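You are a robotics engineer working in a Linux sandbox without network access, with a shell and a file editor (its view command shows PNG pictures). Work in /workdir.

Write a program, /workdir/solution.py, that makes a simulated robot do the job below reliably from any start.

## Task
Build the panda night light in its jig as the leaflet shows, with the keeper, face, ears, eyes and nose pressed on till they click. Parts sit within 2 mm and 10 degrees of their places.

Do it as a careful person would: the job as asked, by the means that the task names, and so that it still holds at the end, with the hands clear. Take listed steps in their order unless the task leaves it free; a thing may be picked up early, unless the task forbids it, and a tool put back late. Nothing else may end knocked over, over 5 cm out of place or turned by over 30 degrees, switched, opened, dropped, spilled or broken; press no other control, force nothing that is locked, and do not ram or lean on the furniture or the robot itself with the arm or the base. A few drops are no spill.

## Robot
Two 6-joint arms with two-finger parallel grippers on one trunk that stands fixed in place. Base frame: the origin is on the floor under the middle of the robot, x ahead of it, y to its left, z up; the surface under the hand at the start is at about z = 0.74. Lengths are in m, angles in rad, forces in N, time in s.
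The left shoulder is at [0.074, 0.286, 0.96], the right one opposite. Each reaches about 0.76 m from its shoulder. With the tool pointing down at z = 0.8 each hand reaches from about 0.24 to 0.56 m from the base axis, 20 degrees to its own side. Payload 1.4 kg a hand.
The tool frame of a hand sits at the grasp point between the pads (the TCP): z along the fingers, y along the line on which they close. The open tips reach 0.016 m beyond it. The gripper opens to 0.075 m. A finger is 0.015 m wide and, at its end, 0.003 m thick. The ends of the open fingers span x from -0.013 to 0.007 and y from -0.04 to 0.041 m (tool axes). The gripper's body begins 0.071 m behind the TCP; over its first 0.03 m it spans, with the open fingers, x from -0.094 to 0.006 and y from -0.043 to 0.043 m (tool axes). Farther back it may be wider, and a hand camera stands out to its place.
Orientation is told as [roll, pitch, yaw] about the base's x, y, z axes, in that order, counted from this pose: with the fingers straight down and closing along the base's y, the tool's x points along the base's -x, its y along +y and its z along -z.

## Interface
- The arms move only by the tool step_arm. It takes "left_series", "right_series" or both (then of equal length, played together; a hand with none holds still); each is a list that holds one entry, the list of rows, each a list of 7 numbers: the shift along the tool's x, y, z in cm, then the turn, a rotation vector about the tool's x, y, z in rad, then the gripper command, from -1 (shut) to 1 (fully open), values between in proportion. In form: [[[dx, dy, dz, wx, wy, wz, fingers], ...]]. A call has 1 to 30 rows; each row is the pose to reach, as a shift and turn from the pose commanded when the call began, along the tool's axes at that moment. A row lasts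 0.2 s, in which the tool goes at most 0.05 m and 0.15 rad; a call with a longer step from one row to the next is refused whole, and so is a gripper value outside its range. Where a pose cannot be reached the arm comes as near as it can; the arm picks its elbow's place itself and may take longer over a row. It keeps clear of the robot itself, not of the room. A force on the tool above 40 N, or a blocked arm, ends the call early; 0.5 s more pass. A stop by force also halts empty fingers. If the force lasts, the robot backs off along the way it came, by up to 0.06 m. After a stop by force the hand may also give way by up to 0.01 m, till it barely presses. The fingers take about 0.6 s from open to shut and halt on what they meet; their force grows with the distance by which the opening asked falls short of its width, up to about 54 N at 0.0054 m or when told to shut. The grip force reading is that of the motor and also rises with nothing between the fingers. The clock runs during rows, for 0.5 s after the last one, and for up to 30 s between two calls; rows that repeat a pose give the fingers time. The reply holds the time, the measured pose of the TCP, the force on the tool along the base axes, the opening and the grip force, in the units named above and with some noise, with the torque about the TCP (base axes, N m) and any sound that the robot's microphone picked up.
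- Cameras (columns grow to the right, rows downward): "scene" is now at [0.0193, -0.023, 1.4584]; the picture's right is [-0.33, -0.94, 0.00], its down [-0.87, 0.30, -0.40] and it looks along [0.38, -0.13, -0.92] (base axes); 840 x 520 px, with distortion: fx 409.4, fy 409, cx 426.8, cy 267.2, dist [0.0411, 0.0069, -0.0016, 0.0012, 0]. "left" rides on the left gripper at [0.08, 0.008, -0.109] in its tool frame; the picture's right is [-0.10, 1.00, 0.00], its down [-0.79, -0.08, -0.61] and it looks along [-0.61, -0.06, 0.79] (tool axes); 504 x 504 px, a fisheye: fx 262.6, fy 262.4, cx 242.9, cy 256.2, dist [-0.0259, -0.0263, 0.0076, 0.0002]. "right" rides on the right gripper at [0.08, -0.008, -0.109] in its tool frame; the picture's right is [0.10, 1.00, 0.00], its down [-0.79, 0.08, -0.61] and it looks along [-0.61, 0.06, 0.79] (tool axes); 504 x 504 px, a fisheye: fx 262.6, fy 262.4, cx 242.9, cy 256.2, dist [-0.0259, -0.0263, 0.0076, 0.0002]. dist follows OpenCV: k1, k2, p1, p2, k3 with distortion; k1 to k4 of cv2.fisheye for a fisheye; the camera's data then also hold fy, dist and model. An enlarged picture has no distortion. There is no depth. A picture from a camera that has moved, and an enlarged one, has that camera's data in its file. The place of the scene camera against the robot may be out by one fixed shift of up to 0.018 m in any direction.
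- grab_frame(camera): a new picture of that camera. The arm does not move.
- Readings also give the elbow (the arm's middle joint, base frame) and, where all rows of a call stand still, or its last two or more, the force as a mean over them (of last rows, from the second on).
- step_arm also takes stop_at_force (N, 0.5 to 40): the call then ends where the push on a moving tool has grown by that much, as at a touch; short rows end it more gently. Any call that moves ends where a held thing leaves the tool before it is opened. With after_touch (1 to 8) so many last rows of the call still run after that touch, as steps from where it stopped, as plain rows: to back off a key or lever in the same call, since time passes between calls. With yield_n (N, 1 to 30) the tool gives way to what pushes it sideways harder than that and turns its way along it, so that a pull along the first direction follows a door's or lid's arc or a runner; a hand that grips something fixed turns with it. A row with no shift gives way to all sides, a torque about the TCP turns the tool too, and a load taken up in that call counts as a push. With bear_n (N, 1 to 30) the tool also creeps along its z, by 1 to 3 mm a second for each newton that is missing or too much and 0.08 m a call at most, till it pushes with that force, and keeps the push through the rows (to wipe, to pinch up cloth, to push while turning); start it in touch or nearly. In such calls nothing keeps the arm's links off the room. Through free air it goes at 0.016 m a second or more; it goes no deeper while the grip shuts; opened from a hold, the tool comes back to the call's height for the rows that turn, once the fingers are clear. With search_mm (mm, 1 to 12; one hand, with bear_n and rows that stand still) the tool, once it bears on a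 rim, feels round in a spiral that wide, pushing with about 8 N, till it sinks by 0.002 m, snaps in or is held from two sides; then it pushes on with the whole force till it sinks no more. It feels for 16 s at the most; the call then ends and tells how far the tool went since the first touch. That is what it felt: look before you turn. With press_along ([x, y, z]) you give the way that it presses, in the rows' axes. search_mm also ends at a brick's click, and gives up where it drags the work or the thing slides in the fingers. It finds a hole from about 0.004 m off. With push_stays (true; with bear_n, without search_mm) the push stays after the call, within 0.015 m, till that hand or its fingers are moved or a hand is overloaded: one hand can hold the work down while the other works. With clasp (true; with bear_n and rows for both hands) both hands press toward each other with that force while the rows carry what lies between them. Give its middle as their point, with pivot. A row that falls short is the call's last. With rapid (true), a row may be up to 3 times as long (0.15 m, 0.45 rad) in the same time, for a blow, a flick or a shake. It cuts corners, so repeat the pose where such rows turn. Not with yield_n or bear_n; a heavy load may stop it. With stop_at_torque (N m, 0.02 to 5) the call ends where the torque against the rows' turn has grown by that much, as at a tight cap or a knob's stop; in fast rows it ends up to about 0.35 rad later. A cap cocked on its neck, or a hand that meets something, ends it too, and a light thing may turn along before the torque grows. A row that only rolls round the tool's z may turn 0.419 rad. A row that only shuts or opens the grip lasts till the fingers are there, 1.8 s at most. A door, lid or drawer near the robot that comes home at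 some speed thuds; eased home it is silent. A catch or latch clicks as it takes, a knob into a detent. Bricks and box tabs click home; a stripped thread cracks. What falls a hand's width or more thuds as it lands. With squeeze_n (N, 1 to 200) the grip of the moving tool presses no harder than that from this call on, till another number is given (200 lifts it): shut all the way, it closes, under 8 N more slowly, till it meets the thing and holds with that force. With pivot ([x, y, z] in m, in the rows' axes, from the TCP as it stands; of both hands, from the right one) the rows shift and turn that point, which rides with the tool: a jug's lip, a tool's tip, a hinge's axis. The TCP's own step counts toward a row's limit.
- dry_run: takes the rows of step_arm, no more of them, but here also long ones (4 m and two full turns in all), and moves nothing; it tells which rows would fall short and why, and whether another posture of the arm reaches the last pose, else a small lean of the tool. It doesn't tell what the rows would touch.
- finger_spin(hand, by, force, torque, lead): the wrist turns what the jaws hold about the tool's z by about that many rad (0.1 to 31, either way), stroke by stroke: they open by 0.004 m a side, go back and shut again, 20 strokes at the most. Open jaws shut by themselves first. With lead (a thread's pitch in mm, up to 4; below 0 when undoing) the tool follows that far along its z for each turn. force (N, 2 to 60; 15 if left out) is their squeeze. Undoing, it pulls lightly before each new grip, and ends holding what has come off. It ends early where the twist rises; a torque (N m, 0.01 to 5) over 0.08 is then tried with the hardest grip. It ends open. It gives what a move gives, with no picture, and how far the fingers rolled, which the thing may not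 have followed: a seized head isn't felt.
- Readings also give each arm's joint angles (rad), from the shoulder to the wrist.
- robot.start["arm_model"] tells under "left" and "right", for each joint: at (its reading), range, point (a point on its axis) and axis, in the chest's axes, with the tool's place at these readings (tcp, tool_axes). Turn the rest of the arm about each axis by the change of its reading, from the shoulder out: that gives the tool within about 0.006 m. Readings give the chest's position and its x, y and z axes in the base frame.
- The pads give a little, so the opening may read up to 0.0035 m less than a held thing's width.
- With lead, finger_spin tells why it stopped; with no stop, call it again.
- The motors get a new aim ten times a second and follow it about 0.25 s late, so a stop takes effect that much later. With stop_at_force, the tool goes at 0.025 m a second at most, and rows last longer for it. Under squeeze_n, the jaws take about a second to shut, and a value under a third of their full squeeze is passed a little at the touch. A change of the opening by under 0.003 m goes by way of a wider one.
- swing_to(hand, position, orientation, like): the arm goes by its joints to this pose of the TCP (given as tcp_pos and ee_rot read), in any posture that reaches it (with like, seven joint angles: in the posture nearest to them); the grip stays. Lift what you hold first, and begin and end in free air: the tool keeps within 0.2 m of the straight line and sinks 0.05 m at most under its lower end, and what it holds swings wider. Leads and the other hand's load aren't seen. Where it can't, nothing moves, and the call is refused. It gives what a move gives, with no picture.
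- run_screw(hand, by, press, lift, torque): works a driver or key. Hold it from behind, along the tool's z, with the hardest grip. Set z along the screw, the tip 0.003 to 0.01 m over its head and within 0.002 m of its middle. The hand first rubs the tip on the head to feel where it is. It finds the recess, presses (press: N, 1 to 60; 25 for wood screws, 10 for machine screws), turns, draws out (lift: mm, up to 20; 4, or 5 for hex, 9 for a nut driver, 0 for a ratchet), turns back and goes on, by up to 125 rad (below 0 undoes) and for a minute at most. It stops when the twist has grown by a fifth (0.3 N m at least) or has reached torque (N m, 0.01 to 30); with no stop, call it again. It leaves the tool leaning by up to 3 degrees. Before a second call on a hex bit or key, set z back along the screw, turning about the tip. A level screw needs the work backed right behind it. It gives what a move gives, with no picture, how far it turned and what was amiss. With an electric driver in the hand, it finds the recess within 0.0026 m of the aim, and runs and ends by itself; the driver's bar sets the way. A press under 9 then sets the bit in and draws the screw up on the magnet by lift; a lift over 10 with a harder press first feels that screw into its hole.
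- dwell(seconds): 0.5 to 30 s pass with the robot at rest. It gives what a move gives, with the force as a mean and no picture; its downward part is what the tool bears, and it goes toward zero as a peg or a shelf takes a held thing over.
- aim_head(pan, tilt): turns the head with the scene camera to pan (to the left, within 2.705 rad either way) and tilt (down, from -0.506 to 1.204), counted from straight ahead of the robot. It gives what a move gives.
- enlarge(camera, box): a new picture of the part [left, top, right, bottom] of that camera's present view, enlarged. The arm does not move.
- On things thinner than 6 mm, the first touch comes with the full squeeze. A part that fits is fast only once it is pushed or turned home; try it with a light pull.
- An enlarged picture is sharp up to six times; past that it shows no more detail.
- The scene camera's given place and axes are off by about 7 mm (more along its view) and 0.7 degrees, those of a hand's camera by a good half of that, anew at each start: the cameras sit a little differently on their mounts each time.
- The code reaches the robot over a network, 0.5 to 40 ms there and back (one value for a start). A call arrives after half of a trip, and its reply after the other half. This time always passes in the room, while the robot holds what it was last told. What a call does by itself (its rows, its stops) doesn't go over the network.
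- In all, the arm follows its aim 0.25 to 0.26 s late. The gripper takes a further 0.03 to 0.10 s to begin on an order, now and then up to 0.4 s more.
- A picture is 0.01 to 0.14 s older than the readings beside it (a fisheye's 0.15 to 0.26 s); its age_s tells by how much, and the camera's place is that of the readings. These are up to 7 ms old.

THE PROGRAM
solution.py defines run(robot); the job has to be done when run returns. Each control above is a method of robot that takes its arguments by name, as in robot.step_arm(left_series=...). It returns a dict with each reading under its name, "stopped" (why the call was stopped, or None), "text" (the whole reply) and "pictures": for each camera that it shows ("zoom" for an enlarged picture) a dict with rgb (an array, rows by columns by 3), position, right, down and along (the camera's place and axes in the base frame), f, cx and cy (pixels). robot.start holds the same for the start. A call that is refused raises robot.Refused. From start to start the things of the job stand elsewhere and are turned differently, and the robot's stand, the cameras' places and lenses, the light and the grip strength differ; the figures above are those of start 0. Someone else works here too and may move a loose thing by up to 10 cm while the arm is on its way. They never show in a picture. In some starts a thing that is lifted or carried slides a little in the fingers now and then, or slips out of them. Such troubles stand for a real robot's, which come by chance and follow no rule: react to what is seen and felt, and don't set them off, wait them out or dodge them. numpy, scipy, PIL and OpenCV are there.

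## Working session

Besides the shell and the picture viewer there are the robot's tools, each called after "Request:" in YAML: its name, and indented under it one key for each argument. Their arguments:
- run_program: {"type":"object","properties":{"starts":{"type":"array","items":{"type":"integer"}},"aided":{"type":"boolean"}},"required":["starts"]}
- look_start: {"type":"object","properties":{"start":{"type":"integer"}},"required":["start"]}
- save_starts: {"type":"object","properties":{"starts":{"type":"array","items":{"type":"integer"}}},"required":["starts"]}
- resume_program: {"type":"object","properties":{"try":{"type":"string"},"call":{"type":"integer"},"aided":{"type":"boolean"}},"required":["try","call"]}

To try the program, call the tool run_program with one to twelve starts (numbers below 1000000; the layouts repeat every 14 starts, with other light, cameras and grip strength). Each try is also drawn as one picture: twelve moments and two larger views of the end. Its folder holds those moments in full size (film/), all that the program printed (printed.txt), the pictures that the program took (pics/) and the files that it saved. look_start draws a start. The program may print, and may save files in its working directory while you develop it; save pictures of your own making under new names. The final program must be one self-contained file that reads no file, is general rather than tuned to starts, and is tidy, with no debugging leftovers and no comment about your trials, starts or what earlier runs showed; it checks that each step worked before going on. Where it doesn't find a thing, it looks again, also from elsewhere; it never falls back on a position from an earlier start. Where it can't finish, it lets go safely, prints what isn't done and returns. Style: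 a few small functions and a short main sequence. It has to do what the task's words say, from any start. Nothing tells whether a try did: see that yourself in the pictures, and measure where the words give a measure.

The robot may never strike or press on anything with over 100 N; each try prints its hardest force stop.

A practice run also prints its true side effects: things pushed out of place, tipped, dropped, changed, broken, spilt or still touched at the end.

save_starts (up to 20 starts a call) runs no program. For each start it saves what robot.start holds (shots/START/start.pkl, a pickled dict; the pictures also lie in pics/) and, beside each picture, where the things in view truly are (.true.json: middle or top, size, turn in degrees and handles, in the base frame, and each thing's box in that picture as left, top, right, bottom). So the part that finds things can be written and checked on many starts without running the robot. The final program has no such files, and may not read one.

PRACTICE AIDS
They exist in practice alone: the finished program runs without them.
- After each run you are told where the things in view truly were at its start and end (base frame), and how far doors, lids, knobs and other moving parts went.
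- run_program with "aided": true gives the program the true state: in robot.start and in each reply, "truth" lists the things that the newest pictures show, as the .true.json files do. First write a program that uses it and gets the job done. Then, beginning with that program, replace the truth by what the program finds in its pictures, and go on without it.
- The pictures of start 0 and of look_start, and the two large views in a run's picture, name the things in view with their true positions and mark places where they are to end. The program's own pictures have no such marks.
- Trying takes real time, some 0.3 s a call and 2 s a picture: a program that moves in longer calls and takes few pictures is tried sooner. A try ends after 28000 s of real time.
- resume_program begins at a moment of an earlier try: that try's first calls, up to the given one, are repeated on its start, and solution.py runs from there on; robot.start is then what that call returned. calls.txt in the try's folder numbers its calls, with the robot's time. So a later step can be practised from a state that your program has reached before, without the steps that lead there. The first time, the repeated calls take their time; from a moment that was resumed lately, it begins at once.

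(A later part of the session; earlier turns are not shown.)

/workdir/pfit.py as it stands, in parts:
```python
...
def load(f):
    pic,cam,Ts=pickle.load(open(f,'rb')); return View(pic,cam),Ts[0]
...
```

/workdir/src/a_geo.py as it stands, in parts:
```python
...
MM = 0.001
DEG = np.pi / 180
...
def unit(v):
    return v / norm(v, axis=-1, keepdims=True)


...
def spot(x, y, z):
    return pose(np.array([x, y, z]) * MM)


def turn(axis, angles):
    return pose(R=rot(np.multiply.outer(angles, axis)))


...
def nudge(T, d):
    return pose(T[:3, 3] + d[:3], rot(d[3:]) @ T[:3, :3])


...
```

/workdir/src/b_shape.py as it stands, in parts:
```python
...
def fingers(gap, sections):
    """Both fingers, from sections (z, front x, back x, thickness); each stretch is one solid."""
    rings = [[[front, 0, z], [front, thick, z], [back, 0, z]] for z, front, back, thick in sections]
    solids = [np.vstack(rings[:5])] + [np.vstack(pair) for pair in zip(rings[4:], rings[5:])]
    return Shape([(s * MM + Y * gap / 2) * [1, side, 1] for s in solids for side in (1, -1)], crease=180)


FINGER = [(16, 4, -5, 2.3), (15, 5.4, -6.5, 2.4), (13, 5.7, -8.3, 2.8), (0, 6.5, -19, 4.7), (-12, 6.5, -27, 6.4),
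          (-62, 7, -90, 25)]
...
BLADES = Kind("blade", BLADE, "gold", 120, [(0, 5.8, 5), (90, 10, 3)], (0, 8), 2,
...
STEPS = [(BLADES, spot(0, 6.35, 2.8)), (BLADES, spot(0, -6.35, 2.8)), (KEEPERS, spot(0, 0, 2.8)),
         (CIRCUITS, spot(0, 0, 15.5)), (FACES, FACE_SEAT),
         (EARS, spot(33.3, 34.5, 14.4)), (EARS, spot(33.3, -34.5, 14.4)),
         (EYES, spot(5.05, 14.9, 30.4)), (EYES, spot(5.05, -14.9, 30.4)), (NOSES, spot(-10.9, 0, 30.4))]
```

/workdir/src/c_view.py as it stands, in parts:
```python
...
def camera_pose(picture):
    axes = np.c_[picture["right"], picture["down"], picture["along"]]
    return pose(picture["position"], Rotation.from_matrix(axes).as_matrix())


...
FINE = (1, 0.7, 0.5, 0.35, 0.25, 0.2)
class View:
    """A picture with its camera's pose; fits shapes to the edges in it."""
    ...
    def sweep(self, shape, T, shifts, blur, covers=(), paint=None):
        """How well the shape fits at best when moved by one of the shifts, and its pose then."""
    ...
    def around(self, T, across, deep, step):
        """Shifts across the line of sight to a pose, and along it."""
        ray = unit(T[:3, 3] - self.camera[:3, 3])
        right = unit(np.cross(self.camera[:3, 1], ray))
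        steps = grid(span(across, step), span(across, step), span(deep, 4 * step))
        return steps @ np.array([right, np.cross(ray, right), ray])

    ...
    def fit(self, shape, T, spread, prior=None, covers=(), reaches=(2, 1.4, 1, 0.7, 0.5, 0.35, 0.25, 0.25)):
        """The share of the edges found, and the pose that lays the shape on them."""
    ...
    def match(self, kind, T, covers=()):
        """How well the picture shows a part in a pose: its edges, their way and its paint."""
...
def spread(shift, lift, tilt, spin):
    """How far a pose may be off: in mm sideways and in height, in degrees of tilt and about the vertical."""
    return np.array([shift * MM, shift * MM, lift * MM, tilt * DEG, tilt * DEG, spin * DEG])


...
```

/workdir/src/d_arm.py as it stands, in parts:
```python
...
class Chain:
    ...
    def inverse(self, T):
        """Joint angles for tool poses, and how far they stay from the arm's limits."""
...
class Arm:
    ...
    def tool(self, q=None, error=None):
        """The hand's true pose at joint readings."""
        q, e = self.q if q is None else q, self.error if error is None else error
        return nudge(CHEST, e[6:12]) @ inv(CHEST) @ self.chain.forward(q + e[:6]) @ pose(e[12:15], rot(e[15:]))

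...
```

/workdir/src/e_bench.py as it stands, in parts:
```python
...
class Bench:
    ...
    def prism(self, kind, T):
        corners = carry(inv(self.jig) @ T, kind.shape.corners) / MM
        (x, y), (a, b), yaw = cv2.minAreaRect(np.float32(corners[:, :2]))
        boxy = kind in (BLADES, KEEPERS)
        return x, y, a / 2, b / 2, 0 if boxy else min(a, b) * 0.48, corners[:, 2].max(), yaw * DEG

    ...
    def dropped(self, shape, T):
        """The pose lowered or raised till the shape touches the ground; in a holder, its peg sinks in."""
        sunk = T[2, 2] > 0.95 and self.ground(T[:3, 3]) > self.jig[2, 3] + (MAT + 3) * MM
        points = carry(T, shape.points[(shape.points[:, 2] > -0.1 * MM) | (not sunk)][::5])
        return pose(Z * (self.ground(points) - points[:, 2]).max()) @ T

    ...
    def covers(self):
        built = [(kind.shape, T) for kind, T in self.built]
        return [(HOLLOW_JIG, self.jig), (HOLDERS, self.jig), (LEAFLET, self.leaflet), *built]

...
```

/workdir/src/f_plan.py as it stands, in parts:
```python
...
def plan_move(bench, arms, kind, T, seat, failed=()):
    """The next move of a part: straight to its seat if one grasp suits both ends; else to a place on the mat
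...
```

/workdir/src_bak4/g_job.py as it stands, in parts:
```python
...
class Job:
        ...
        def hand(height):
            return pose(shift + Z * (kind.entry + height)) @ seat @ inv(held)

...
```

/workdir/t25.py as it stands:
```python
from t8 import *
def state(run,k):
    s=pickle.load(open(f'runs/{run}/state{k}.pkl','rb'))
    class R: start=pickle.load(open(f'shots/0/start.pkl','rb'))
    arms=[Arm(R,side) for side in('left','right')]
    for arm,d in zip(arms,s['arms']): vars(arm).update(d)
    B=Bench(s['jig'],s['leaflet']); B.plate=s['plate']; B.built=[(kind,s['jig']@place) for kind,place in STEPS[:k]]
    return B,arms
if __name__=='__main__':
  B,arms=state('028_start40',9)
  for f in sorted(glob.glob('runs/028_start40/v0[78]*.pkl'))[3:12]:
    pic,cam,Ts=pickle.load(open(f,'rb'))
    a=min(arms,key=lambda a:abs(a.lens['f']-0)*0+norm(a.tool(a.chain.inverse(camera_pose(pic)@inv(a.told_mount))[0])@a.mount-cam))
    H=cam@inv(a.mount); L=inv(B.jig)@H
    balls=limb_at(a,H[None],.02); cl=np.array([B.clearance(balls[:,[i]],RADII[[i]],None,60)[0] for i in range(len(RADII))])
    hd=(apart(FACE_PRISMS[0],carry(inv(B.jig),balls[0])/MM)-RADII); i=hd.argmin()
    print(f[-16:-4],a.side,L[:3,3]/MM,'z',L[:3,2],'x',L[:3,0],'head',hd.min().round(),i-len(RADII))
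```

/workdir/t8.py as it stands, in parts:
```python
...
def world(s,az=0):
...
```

```bash
cd /workdir && cat > t27.py <<'E'
from t8 import *
import t8
def solve(B,arms,kind,T,seat):
    txt=''
    for n in range(5):
        B.loose=[B.prism(kind,T)]
        try: m=plan_move(B,arms,kind,T,seat)
        except Trouble: return txt+' NO'
        h=m.end@inv(m.part)@m.hand
        txt+=f' {m.arm.side[0]}{m.cost:.0f}/{np.arccos(-m.hand[2,2]*.9999)/DEG:.0f}/{np.arccos(-h[2,2]*.9999)/DEG:.0f}'+{'seat':'','mat':'>%.0f'%(np.arccos(m.end[2,2]*.9999)/DEG),'drag':'~'}[m.way]
        if m.way=='seat': return txt
        T=m.end
        if m.way=='mat':
            j=np.minimum(np.abs(kind.tilts[:,2,:3]-T[2,:3]).sum(1),np.abs((kind.tilts@turn(Z,np.pi))[:,2,:3]-T[2,:3]).sum(1)).argmin()
            if kind.falls[j]!=j:
                ax=unit(np.cross(T[:3,2],Z)); d=np.arccos(T[2,2])-np.arccos(kind.tilts[kind.falls[j]][2,2]); T=B.dropped(kind.shape,nudge(T,np.r_[0,0,0,ax*d]))
    return txt
rng=np.random.default_rng(0)
if __name__=='__main__':
  for s in map(int,sys.argv[1:]):
    out=[]
    for kind,k,R,p in ((BLADES,1,turn(X,np.pi/2),(0,175)),(BLADES,1,turn(X,np.pi/2),(-30,70)),(NOSES,9,turn(Y,np.pi/2),(-90,40)),(NOSES,9,turn(Y,np.pi/2),(20,-150))):
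        B,arms,parts=world(s); B.built=[(kk,B.jig@pl) for kk,pl in STEPS[:k]]
        T=B.dropped(kind.shape,B.jig@spot(*p,0)@turn(Z,rng.uniform(0,6.28))@R)
        out.append(kind.name[:3]+solve(B,arms,kind,T,B.jig@STEPS[k][1]))
    print(s,' | '.join(out),'%.0fs'%time.process_time(),flush=True)
E
(python3 t8.py 0 1 2 3 4 5 6 > a.txt 2>&1 & (python3 t8.py 12 7 8 9 10 11 13; python3 t27.py 0 5 6 12) > b.txt 2>&1; wait); cat a.txt b.txt
```

```text
Still running in the background as job /tmp/bash_jobs.1000/adc9bd1171b0 (pid 7928).
```

```bash
cd /workdir; cat /tmp/bash_jobs.1000/adc9bd1171b0/rc; cat a.txt b.txt; ps aux | grep -c "t8.py\|t27.py"
```

```text
0
0 ear l0/1 pr6 | ear(179) r68/23~ r33/8>179 r25/45>97 r10/23>33 r1/18 pr6 125s
1 kee(90) l22/15>90 l13/30>30 r3/1 | ear r3/15 pl16 | ear r1/1 pr16 | nos(179) l54/30>97 l30/1>90 l23/53>1 r2/1 255s
2 kee(28) l9/6>30 r1/8 | ear r1/8 pr6 | ear r0/1 pr8 | eye(90) r14/15>44 r4/29 308s
3 kee(90) l20/23>30 r1/8 | fac(20) r14/1~ r1/20 | ear l0/1 pl8 | ear r0/1 pr8 | eye(179) r31/45>97 r13/23>44 r4/29 408s
4 bla? | bla? | ear l7/1 pl26 | ear r5/15 pr21 | eye(45) r15/30>44 r5/29 421s
5 bla? | kee l15/8>1 r1/8 | ear r1/15 pr12 | ear r3/23 pr12 464s
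6 kee l15/23>30 r3/1 | fac(22) r9/31 | ear l1/1 pl16 | ear(179) r35/15>179 r25/45>97 r11/23>33 r2/26 pr16 575s
12 kee l11/15>30 r3/15 | fac r12/15>1 r2/15 | ear r9/30 pl35 | ear r10/30 pr31 | nos r21/38>1 r5/15 39s
7 ear r1/8 pr6 | ear r0/1 pr8 | eye(45) r55/42~ r8/15 63s
8 ear r9/8 pr6 | ear r0/1 pr6 73s
9 fac r28/8~ r14/8>1 l1/8 | ear r1/8 pl6 | ear r0/1 pl6 89s
10 ear r3/15 pl16 | ear(34) r3/19 pr16 99s
11 bla? | bla? | fac r13/23>1 l3/15 | ear l10/30 pl31 | ear l9/30 pr35 | eye r46/36~ r10/30 112s
13 kee l59/36~ l24/38>30 r5/23 | ear(179) r48/15>179 r39/38>97 l26/23>33 r11/10 pl31 | ear l14/38 pr31 | eye l29/38>1 l7/23 | eye(45) r45/1~ r14/1>44 r7/22 216s
0 bla NO | bla NO | nos r36/21/15>90 r24/38/53>1 l2/1/1 | nos r31/1/1>90 r24/38/53>1 l2/1/1 87s
5 bla NO | bla NO | nos r23/53/38>1 r2/1/1 | nos r30/1/1>90 l23/53/38>1 r2/1/1 173s
6 bla NO | bla NO | nos l30/1/1>90 l23/53/38>1 r2/1/1 | nos r30/1/1>90 l23/53/38>1 r2/1/1 272s
12 bla NO | bla NO | nos r33/8/8>90 r25/53/38>1 r5/15/15 | nos r33/15/8>97 r25/53/38>1 r5/15/15 346s
1
```

```bash
cd /workdir && cat > t28.py <<'E'
from t25 import *
import re
for run in sorted(glob.glob('runs/028_*')):
    run=run[5:]; fs=sorted(glob.glob(f'runs/{run}/v*_pick.pkl')); fi=sorted(glob.glob(f'runs/{run}/v*_inspect.pkl')); out=[]; k=0; n=0
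    for l in open(f'runs/{run}/log.txt'):
        if l.startswith(('DONE','GAVE')): k+=1
        if l.startswith('  pick'):
            f=fs[n]; n+=1
            if n>12: break
            B,arms=state(run,k); kind=STEPS[k][0]; pic,cam,(now0,)=pickle.load(open(f,'rb'))
            v=[float(x) for x in re.findall(r'-?\d+\.?\d*',l)]; T=nudge(now0,-np.r_[np.array(v[1:4])*MM,np.array(v[4:7])*DEG])
            a=min(arms,key=lambda a:norm(a.tool(a.chain.inverse(camera_pose(pic)@inv(a.told_mount))[0])@a.mount-cam))
            view=View(pic,cam,[(fingers(v[7],FINGER),cam@inv(a.mount))]); covers=B.covers()
            near = view.sweep(kind.shape, T, view.around(T, 7 * MM, 3 * MM, 0.7 * MM), MM, covers, kind.paint)[1]
            now = view.fit(kind.shape, near, spread(2.5, 1.6, 1.5, 4), T, covers, FINE)[1]
            out.append(f'{kind.name[:3]} {v[0]}>{view.match(kind,now,covers):.2f}'+(' d%.1f'%(norm((now-now0)[:3,3])/MM))*int(norm((now-now0)[:3,3])>.5*MM))
    print(run,*out,sep=' | ')
E
python3 t28.py
```

```text
028_start22 | bla 0.83>0.83 | bla 0.84>0.84 | kee 0.87>0.87 | cir 1.0>1.00 | fac 1.03>1.03 | ear 0.95>0.95 | ear 0.87>0.88 | eye 1.05>1.05 | eye 1.02>1.02 | nos 0.44>0.44 | nos 0.79>0.79 | nos 0.78>0.78
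028_start38 | bla 0.49>0.49 | bla 0.82>0.82
028_start40 | bla 0.66>0.66 | bla 0.69>0.68 | kee 0.97>0.97 | kee 1.02>1.02 | cir 0.99>0.99 | fac 0.95>0.95 | fac 1.03>1.03 | ear 0.81>0.81 | ear 0.87>0.87 | eye 1.03>1.03 | eye 0.89>0.89 | nos 0.83>0.83
028_start44 | bla 0.84>0.84 | bla 0.81>0.81 | kee 0.18>0.91 | kee 0.79>0.79 | cir 1.01>1.01 | fac 0.98>0.98 | ear 0.83>0.83 | ear 0.94>0.94 | eye 1.02>1.02 | eye 0.95>0.95 | eye 1.06>1.06 | nos 0.96>0.96
028_start46 | bla 0.74>0.74 | bla 0.77>0.77 | kee 0.91>0.91 | cir 0.98>0.98 | fac 0.93>0.93 | ear 0.89>0.89 | ear 0.84>0.84 | eye 1.12>1.12 | eye 0.78>0.78 | eye 0.98>0.93 | eye 0.96>0.96 | nos 0.81>0.81
```

```bash
cd /workdir && ls && wc -l src/* && cat build.sh
```

```text
a.txt
b.txt
build.sh
c1.py
c2.py
c3.py
c4.py
c5.py
cal.pkl
dev.py
dv.py
e1.py
e2.py
e3.py
e4.py
ed.py
exp.py
kin.py
l2.sh
lg.sh
m.png
mont.py
old
p1.py
p2.pkl
p2.py
p3.py
parts.pkl
pfit.py
pics
plot.py
runs
shell_par.pkl
shots
solution.py
src
src_bak3
src_bak4
src_bak5
src_bak6
src_bak7
start0
t10.py
t11.py
t12.py
t13.py
t14.py
t15.py
t16.py
t17.py
t18.py
t19.py
t2.py
t20.py
t21.py
t22.py
t23.py
t24.py
t25.py
t26.py
t27.py
t28.py
t5.py
t6.py
t7.py
t8.py
t9.py
tab.py
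tail.py
vis.py
w1.py
   86 src/a_geo.py
  195 src/b_shape.py
  175 src/c_view.py
  219 src/d_arm.py
  185 src/e_bench.py
  195 src/f_plan.py
  461 src/g_job.py
    9 src/x_data.py
   54 src/x_exp.py
   32 src/x_run.py
    4 src/y_main.py
   24 src/z_dev.py
 1639 total
#!/bin/bash
# build.sh [extra files]: solution.py from the library and the given dev files
cd /workdir; cat src/[a-w]_*.py "$@" > solution.py; python3 -c "import ast;ast.parse(open('solution.py').read())"
```

```bash
cd /workdir && cat src/a_geo.py src/b_shape.py
```

```text
"""Builds the panda night light: finds each part by camera, picks it up, turns it upright and seats it."""
import re
from collections import namedtuple
from contextlib import suppress

import cv2
import numpy as np
from numpy.linalg import inv, norm
from scipy.ndimage import gaussian_filter1d
from scipy.spatial import ConvexHull
from scipy.spatial.distance import cdist
from scipy.spatial.transform import Rotation

MM = 0.001
DEG = np.pi / 180
X, Y, Z = np.eye(3)
DOWN = np.diag([-1.0, 1.0, -1.0])


class Trouble(Exception):
    """A step did not work out; it may be tried again."""


class Stopped(Trouble):
    """An arm was stopped by what it met."""


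# ---------------------------------------------------------------- poses

def unit(v):
    return v / norm(v, axis=-1, keepdims=True)


def rot(v):
    return Rotation.from_rotvec(v).as_matrix()


def rotvec(R):
    return Rotation.from_matrix(R).as_rotvec()


def pose(p=(0, 0, 0), R=np.eye(3)):
    """4 x 4 poses from places and rotations, one or many."""
    p, R = np.asarray(p, float), np.asarray(R, float)
    T = np.zeros(np.broadcast_shapes(p.shape[:-1], R.shape[:-2]) + (4, 4))
    T[..., :3, :3], T[..., :3, 3], T[..., 3, 3] = R, p, 1
    return T


def spot(x, y, z):
    return pose(np.array([x, y, z]) * MM)


def turn(axis, angles):
    return pose(R=rot(np.multiply.outer(angles, axis)))


def carry(T, p):
    """Points moved by a pose."""
    shift = T[..., :3, 3]
    return p @ np.swapaxes(T[..., :3, :3], -1, -2) + (shift[..., None, :] if np.ndim(p) > 1 else shift)


def diff(A, B):
    """The shift and the turn that lead from pose B to pose A."""
    return np.r_[A[:3, 3] - B[:3, 3], rotvec(A[:3, :3] @ B[:3, :3].T)]


def nudge(T, d):
    return pose(T[:3, 3] + d[:3], rot(d[3:]) @ T[:3, :3])


def angle(a, b, axis):
    """The turn about the axis that leads from a to b."""
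    along = (a * axis).sum(-1) * (b * axis).sum(-1)
    return np.arctan2((np.cross(a, b) * axis).sum(-1), (a * b).sum(-1) - along)


def grid(*ranges):
    return np.stack(np.meshgrid(*ranges, indexing="ij"), -1).reshape(-1, len(ranges))


def span(half, step):
    return np.arange(-int(half / step), int(half / step) + 1) * step


# ---------------------------------------------------------------- shapes (sizes in mm)

def oval(a, b, z, x=0, y=0, power=2.0, n=48):
    t = (np.arange(n) + 0.5) * 2 * np.pi / n
    r = (abs(np.cos(t)) ** power + abs(np.sin(t)) ** power) ** (-1 / power)
    return np.c_[x + a * r * np.cos(t), y + b * r * np.sin(t), np.full(n, z)] * MM


def disc(r, z, x=0, y=0):
    return oval(r, r, z, x, y)


def rect(a, b, z, x=0, y=0):
    return (np.array([[a, b, 0], [-a, b, 0], [-a, -b, 0], [a, -b, 0]]) + [x, y, z]) * MM


def block(a, b, low, high, x=0, y=0):
    return np.r_[rect(a, b, low, x, y), rect(a, b, high, x, y)]


def lathe(*profile, x=0, y=0):
    return np.vstack([disc(r, z, x, y) for r, z in profile])


def egg(a, b, *profile):
    return np.vstack([oval(a - inset, b - inset, z, power=2.36, n=72) for inset, z in profile])


class Shape:
    """Convex solids and flat marks on them, with points sampled along all their edges."""

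    def __init__(self, solids, marks=(), step=0.5 * MM, crease=72):
        self.corners, self.planes, edges = np.vstack(solids), [], []
        for points in solids:
            hull = ConvexHull(points)
            n = hull.equations[:, :3]
            self.planes.append(np.unique(hull.equations.round(7), axis=0))
            edges += [[points[ends[k - 1]], points[ends[k - 2]], n[f], n[g]]
                      for f, ends in enumerate(hull.simplices) for k, g in enumerate(hull.neighbors[f])
                      if g > f and n[f] @ n[g] < 0.99999]
        for mark in marks:
            n = unit(np.cross(mark[1] - mark[0], mark[2] - mark[1]))
            edges += [[p, q, n, n] for p, q in zip(mark, np.roll(mark, 1, 0))]
        p, q, n1, n2 = np.array(edges).transpose(1, 0, 2)
        count = np.ceil(norm(q - p, axis=1) / step).astype(int)
        i = np.repeat(np.arange(len(p)), count)
        self.piece, self.n1, self.n2 = (q - p)[i] / count[i, None], n1[i], n2[i]
        self.points = p[i] + self.piece * np.concatenate([np.arange(k) + 0.5 for k in count])[:, None]
        bend = (self.n1 * self.n2).sum(1)
        self.marked = bend > 0.999999
        self.sharp = self.marked | (bend < np.cos(crease * DEG))
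        self.buried = np.any([(self.points @ h[:, :3].T + h[:, 3]).max(1) < -0.05 * MM for h in self.planes], 0)
        self.middle = (self.corners.min(0) + self.corners.max(0)) / 2
        self.radius = norm(self.corners - self.middle, axis=1).max()

    def hides(self, eye, points):
        """Which of the points lie behind the solids, seen from the eye."""
        hidden = np.zeros(len(points), bool)
        points = points + unit(eye - points) * 0.6 * MM
        for h in self.planes:
            a, b = points @ h[:, :3].T + h[:, 3], h[:, :3] @ eye + h[:, 3]
            t = a / (a - b + 1e-15)
            hidden |= np.where(a > 0, np.where(b > 0, 9, t), 0).max(1) < np.where((b > 0) & (a <= 0), t, 1).min(1)
        return hidden

    def outline(self, eye):
        """The edge points that show from the eye."""
        front1, front2 = (((eye - self.points) * n).sum(1) > 0 for n in (self.n1, self.n2))
        i = np.flatnonzero((front1 != front2) | self.sharp & front1)
        return i[self.marked[i] | ~(self.buried[i] | self.hides(eye, self.points[i]))]


def button(r, h, inset, bevel, rings=()):
    body, peg = lathe((r, 0), (r, h - bevel), (r - inset, h)), lathe((2.6, 0), (2.6, -5.2), (1.8, -6))
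    return Shape([body, peg], [disc(ring, h) for ring in rings], crease=30)


def fingers(gap, sections):
    """Both fingers, from sections (z, front x, back x, thickness); each stretch is one solid."""
    rings = [[[front, 0, z], [front, thick, z], [back, 0, z]] for z, front, back, thick in sections]
    solids = [np.vstack(rings[:5])] + [np.vstack(pair) for pair in zip(rings[4:], rings[5:])]
    return Shape([(s * MM + Y * gap / 2) * [1, side, 1] for s in solids for side in (1, -1)], crease=180)


FINGER = [(16, 4, -5, 2.3), (15, 5.4, -6.5, 2.4), (13, 5.7, -8.3, 2.8), (0, 6.5, -19, 4.7), (-12, 6.5, -27, 6.4),
          (-62, 7, -90, 25)]
BOTH = (1, -1)
SHELL_SOLIDS = [egg(30.1, 38.1, (2, 0), (0, 2), (0, 14.5))] + [
    np.r_[lathe((8, 7.6), (8, 14.4), x=33.3, y=34.5 * s), lathe((6, 7.6), (6, 14.4), x=19, y=23 * s)] for s in BOTH]
SHELL_MARKS = ([egg(27.15, 35.3, (0, 14.5))] + [disc(3.06, 14.4, 33.3, 34.5 * s) for s in BOTH]
               + [rect(3.38, 0.95, 2.8, y=6.35 * s) for s in BOTH])
SHELL = Shape(SHELL_SOLIDS, SHELL_MARKS)
JIG = Shape(SHELL_SOLIDS + [block(42, 52, -19.8, 0)] + [block(6, 17, 0, 6.2, x=36.4 * s) for s in BOTH]
            + [block(15, 6, 0, 6.2, y=44.35 * s) for s in BOTH], SHELL_MARKS, step=MM)
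WALL = np.stack([egg(a, b, (0, z)) for a, b in ((30.1, 38.1), (27.15, 35.3)) for z in (0, 14.5)], 1)[::4]
HOLLOW_JIG = Shape([block(42, 52, -19.8, 0), egg(29, 37, (0, 0), (0, 2.8)), *SHELL_SOLIDS[1:],
                    *np.concatenate([WALL, np.roll(WALL, 1, 0)], 1)], step=20 * MM)
HOLDERS = Shape([block(11.4, 31.5, -20, -2.4, 10, 115), block(12, 75, -20, -13, -57, -135)], step=4 * MM)
LEAFLET = Shape([carry(turn(Y, 30 * DEG), block(1, 210, 0, 308, x=1))], step=4 * MM, crease=180)
BLADE = Shape([np.r_[block(5, 2.9, 0, 8.1), rect(4.3, 2.2, 8.8)], block(3.15, 0.75, -18.3, 0)])
KEEPER = Shape([block(8.3, 12.65, 0.2, 11.85)], [rect(5.4, 9.95, 0.2)[::-1]])
CIRCUIT = Shape([egg(21.9, 30, (0, 0), (0, 1.56)), lathe((6.56, 1.56), (6.56, 10.2), (5.4, 11.4))],
                [disc(2.5, 1.56, y=22 * s) for s in BOTH])
FACE_SEAT = spot(0, 0, 14.5)
FACE_SOLID = egg(30, 38, (0, 0), (0, 11.15), (1.3, 14.24), (3.33, 15.93))
FACE_MARKS = ([disc(2.8, 15.93, 5.05, 14.9 * s) for s in BOTH] + [disc(2.8, 15.93, -10.9)]
              + [disc(3.6, 16, -9.9, 23 * s) for s in BOTH])
FACE = Shape([FACE_SOLID], FACE_MARKS, step=MM)
HEAD = Shape([np.r_[SHELL_SOLIDS[0], carry(FACE_SEAT, FACE_SOLID)], *SHELL_SOLIDS[1:]],
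             [*SHELL_MARKS[1:3], *(carry(FACE_SEAT, mark) for mark in FACE_MARKS)])
EAR = button(10.9, 10.9, 1.85, 2.25)
EYE = button(7.95, 7.9, 1.6, 2.1, rings=(3.48, 1.58))
NOSE = button(6, 7.9, 1.83, 1.8)


def lowest(hands):
    """The height of the fingertips' lowest corner."""
    return carry(hands, np.array([[x, 0, z] for z, *ends, _ in FINGER[:5] for x in ends]) * MM)[..., 2].min(-1)


def grasps_on(band, azimuth, width, half):
    """Poses of a hand that grips a part across a band of its height, their widths, and how much pad touches.
    Where the sides are round (half is 0), only a line touches; it must be well inside the pad."""
    pitch, x, z = grid(span(179, 7.5) * DEG, np.array([-4, -1, 2]) * MM, np.array([8, 10.5, 13, 15]) * MM).T
    middle = spot(0, 0, np.mean(band)) @ turn(Z, azimuth * DEG)
    hands = middle @ turn(Y, pitch) @ pose(R=DOWN) @ pose(-np.c_[x, 0 * x, z])
    steep = hands[(abs(pitch) < 50 * DEG) & (abs(pitch) > 20 * DEG) & ((z == z.min()) | (z == z.max()))]
    hands = np.r_[hands, pose(np.outer((band[0] + 0.8) * MM - lowest(steep), Z)) @ steep]
    patch = grid(np.linspace(-1, 1, 5) * (half or 2), [0], np.linspace(-0.5, 0.5, 12) * np.ptp(band))
    px, _, pz = np.moveaxis(carry(inv(hands) @ middle, patch * MM), -1, 0) / MM
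    lines = ((pz < 15.5) & (px < 5) & (px > np.interp(pz, (0, 13, 16), (-19, -8, -5)))).reshape(-1, 5, 12).mean(2)
    holds = lines.mean(1) if half else lines.min(1)
    firm = holds > 0.3
    return hands[firm], np.full(firm.sum(), width * MM), holds[firm]


class Kind:
    """A kind of part: its looks, the ways it can lie and be held, and how it goes in (mm, degrees, N).
    Let go in one of the `tipping` tilts, it falls into the rest of the given number.
    Only grips up to `widest` leave the fingers room at its seat."""

    def __init__(self, name, shape, paint, area, sides, band, spins, rests, entry, push, snaps, tipping=(), widest=75):
        self.name, self.shape, self.paint, self.area = name, shape, paint, area
        self.entry, self.push, self.snaps, self.round = entry * MM, push, snaps, spins > 2
        self.spins = turn(Z, np.arange(spins) * 2 * np.pi / spins)
        self.tilts = pose(R=rot(np.array([*rests, *(tilt for tilt, _ in tipping)]) * DEG))
        self.rests = self.tilts[:len(rests)]
        self.ups = np.vstack([Z, *(self.rests[:, None] @ self.spins)[..., 2, :3]])
        self.falls = np.array([*range(len(rests)), *(rest for _, rest in tipping)])
        found = [grasps_on(band, *side) for side in sides]
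        self.grasps, self.widths, self.holds = (np.concatenate(column) for column in zip(*found))
        self.seatable = (lowest(self.grasps) > (band[0] + 0.6) * MM) & (self.widths <= widest * MM)

    def slope(self, T):
        """How far a pose is tilted out of the nearest rest, and the pose in that rest."""
        up = T[:3, :3] @ self.ups[np.argmax(self.ups @ T[2, :3])]
        tilt, middle = np.arccos(min(up[2], 1)), pose(carry(T, self.shape.middle))
        return tilt, middle @ turn(unit(np.cross(up, Z) + 1e-12), tilt) @ inv(middle) @ T

    def lies(self):
        """Orientations to try on a picture: each rest, level or leaning, turned all round."""
        if self.round:
            tilts = [*self.rests[2:], *turn(Y, np.array([18, 55, 70, 125]) * DEG)]
            return [*self.rests[:2], *(turn(Z, a * DEG) @ R for R in tilts for a in range(0, 360, 24))]
        leans = [np.eye(4), *(turn(axis, 23 * DEG) for axis in (X, -X, Y, -Y))]
        rests = [np.eye(4), *(R for R in self.rests if R[2, 2] < 0.9)]
        return [turn(Z, a * DEG) @ lean @ R for R in rests for lean in leans for a in range(0, 360, 20)]


def button_kind(name, shape, paint, area, r, side, tilts, push):
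    """A round part on a peg; it rests upright, upside down, on its side and in the given tilts."""
    return Kind(name, shape, paint, area, [(0, 2 * r, 0)], (0, side), 24, [(0, a, 0) for a in (0, 180, 90, *tilts)],
                entry=6, push=push, snaps=True, tipping=[((0, 97.5, 0), 2)])


BLADES = Kind("blade", BLADE, "gold", 120, [(0, 5.8, 5), (90, 10, 3)], (0, 8), 2,
              [(90, 0, 0), (0, 90, 0)], entry=18.3, push=8, snaps=False)
KEEPERS = Kind("keeper", KEEPER, "orange", 520, [(0, 25.8, 8), (90, 17, 7)], (0, 11.8), 2,
               [(0, 0, 0), (0, 90, 0), (90, 0, 0), (180, 0, 0)], entry=8.8, push=10, snaps=True,
               tipping=[((0, 30, 0), 0), ((30, 0, 0), 0), ((0, 105, 0), 1)], widest=20)
CIRCUITS = Kind("circuit board", CIRCUIT, "green", 2000, [(a, 13.1, 0) for a in range(0, 180, 15)], (4, 10.2), 2,
                [(0, 0, 0)], entry=5.3, push=7, snaps=False)
FACES = Kind("face", FACE, "white", 4000, [(90, 60, 0), (270, 60, 0)], (0, 11.2), 1,
             [(0, 0, 0)], entry=5, push=10, snaps=True)
EARS = button_kind("ear", EAR, "black", 420, 11, 8.7, [33], push=0)
EYES = button_kind("eye", EYE, "black", 240, 8, 5.8, [44], push=6)
NOSES = button_kind("nose", NOSE, "pink", 160, 6, 6.1, [], push=6)

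# The leaflet's steps, with each part's place in the jig's frame: x toward the ears, origin under the shell.
STEPS = [(BLADES, spot(0, 6.35, 2.8)), (BLADES, spot(0, -6.35, 2.8)), (KEEPERS, spot(0, 0, 2.8)),
         (CIRCUITS, spot(0, 0, 15.5)), (FACES, FACE_SEAT),
         (EARS, spot(33.3, 34.5, 14.4)), (EARS, spot(33.3, -34.5, 14.4)),
         (EYES, spot(5.05, 14.9, 30.4)), (EYES, spot(5.05, -14.9, 30.4)), (NOSES, spot(-10.9, 0, 30.4))]
```

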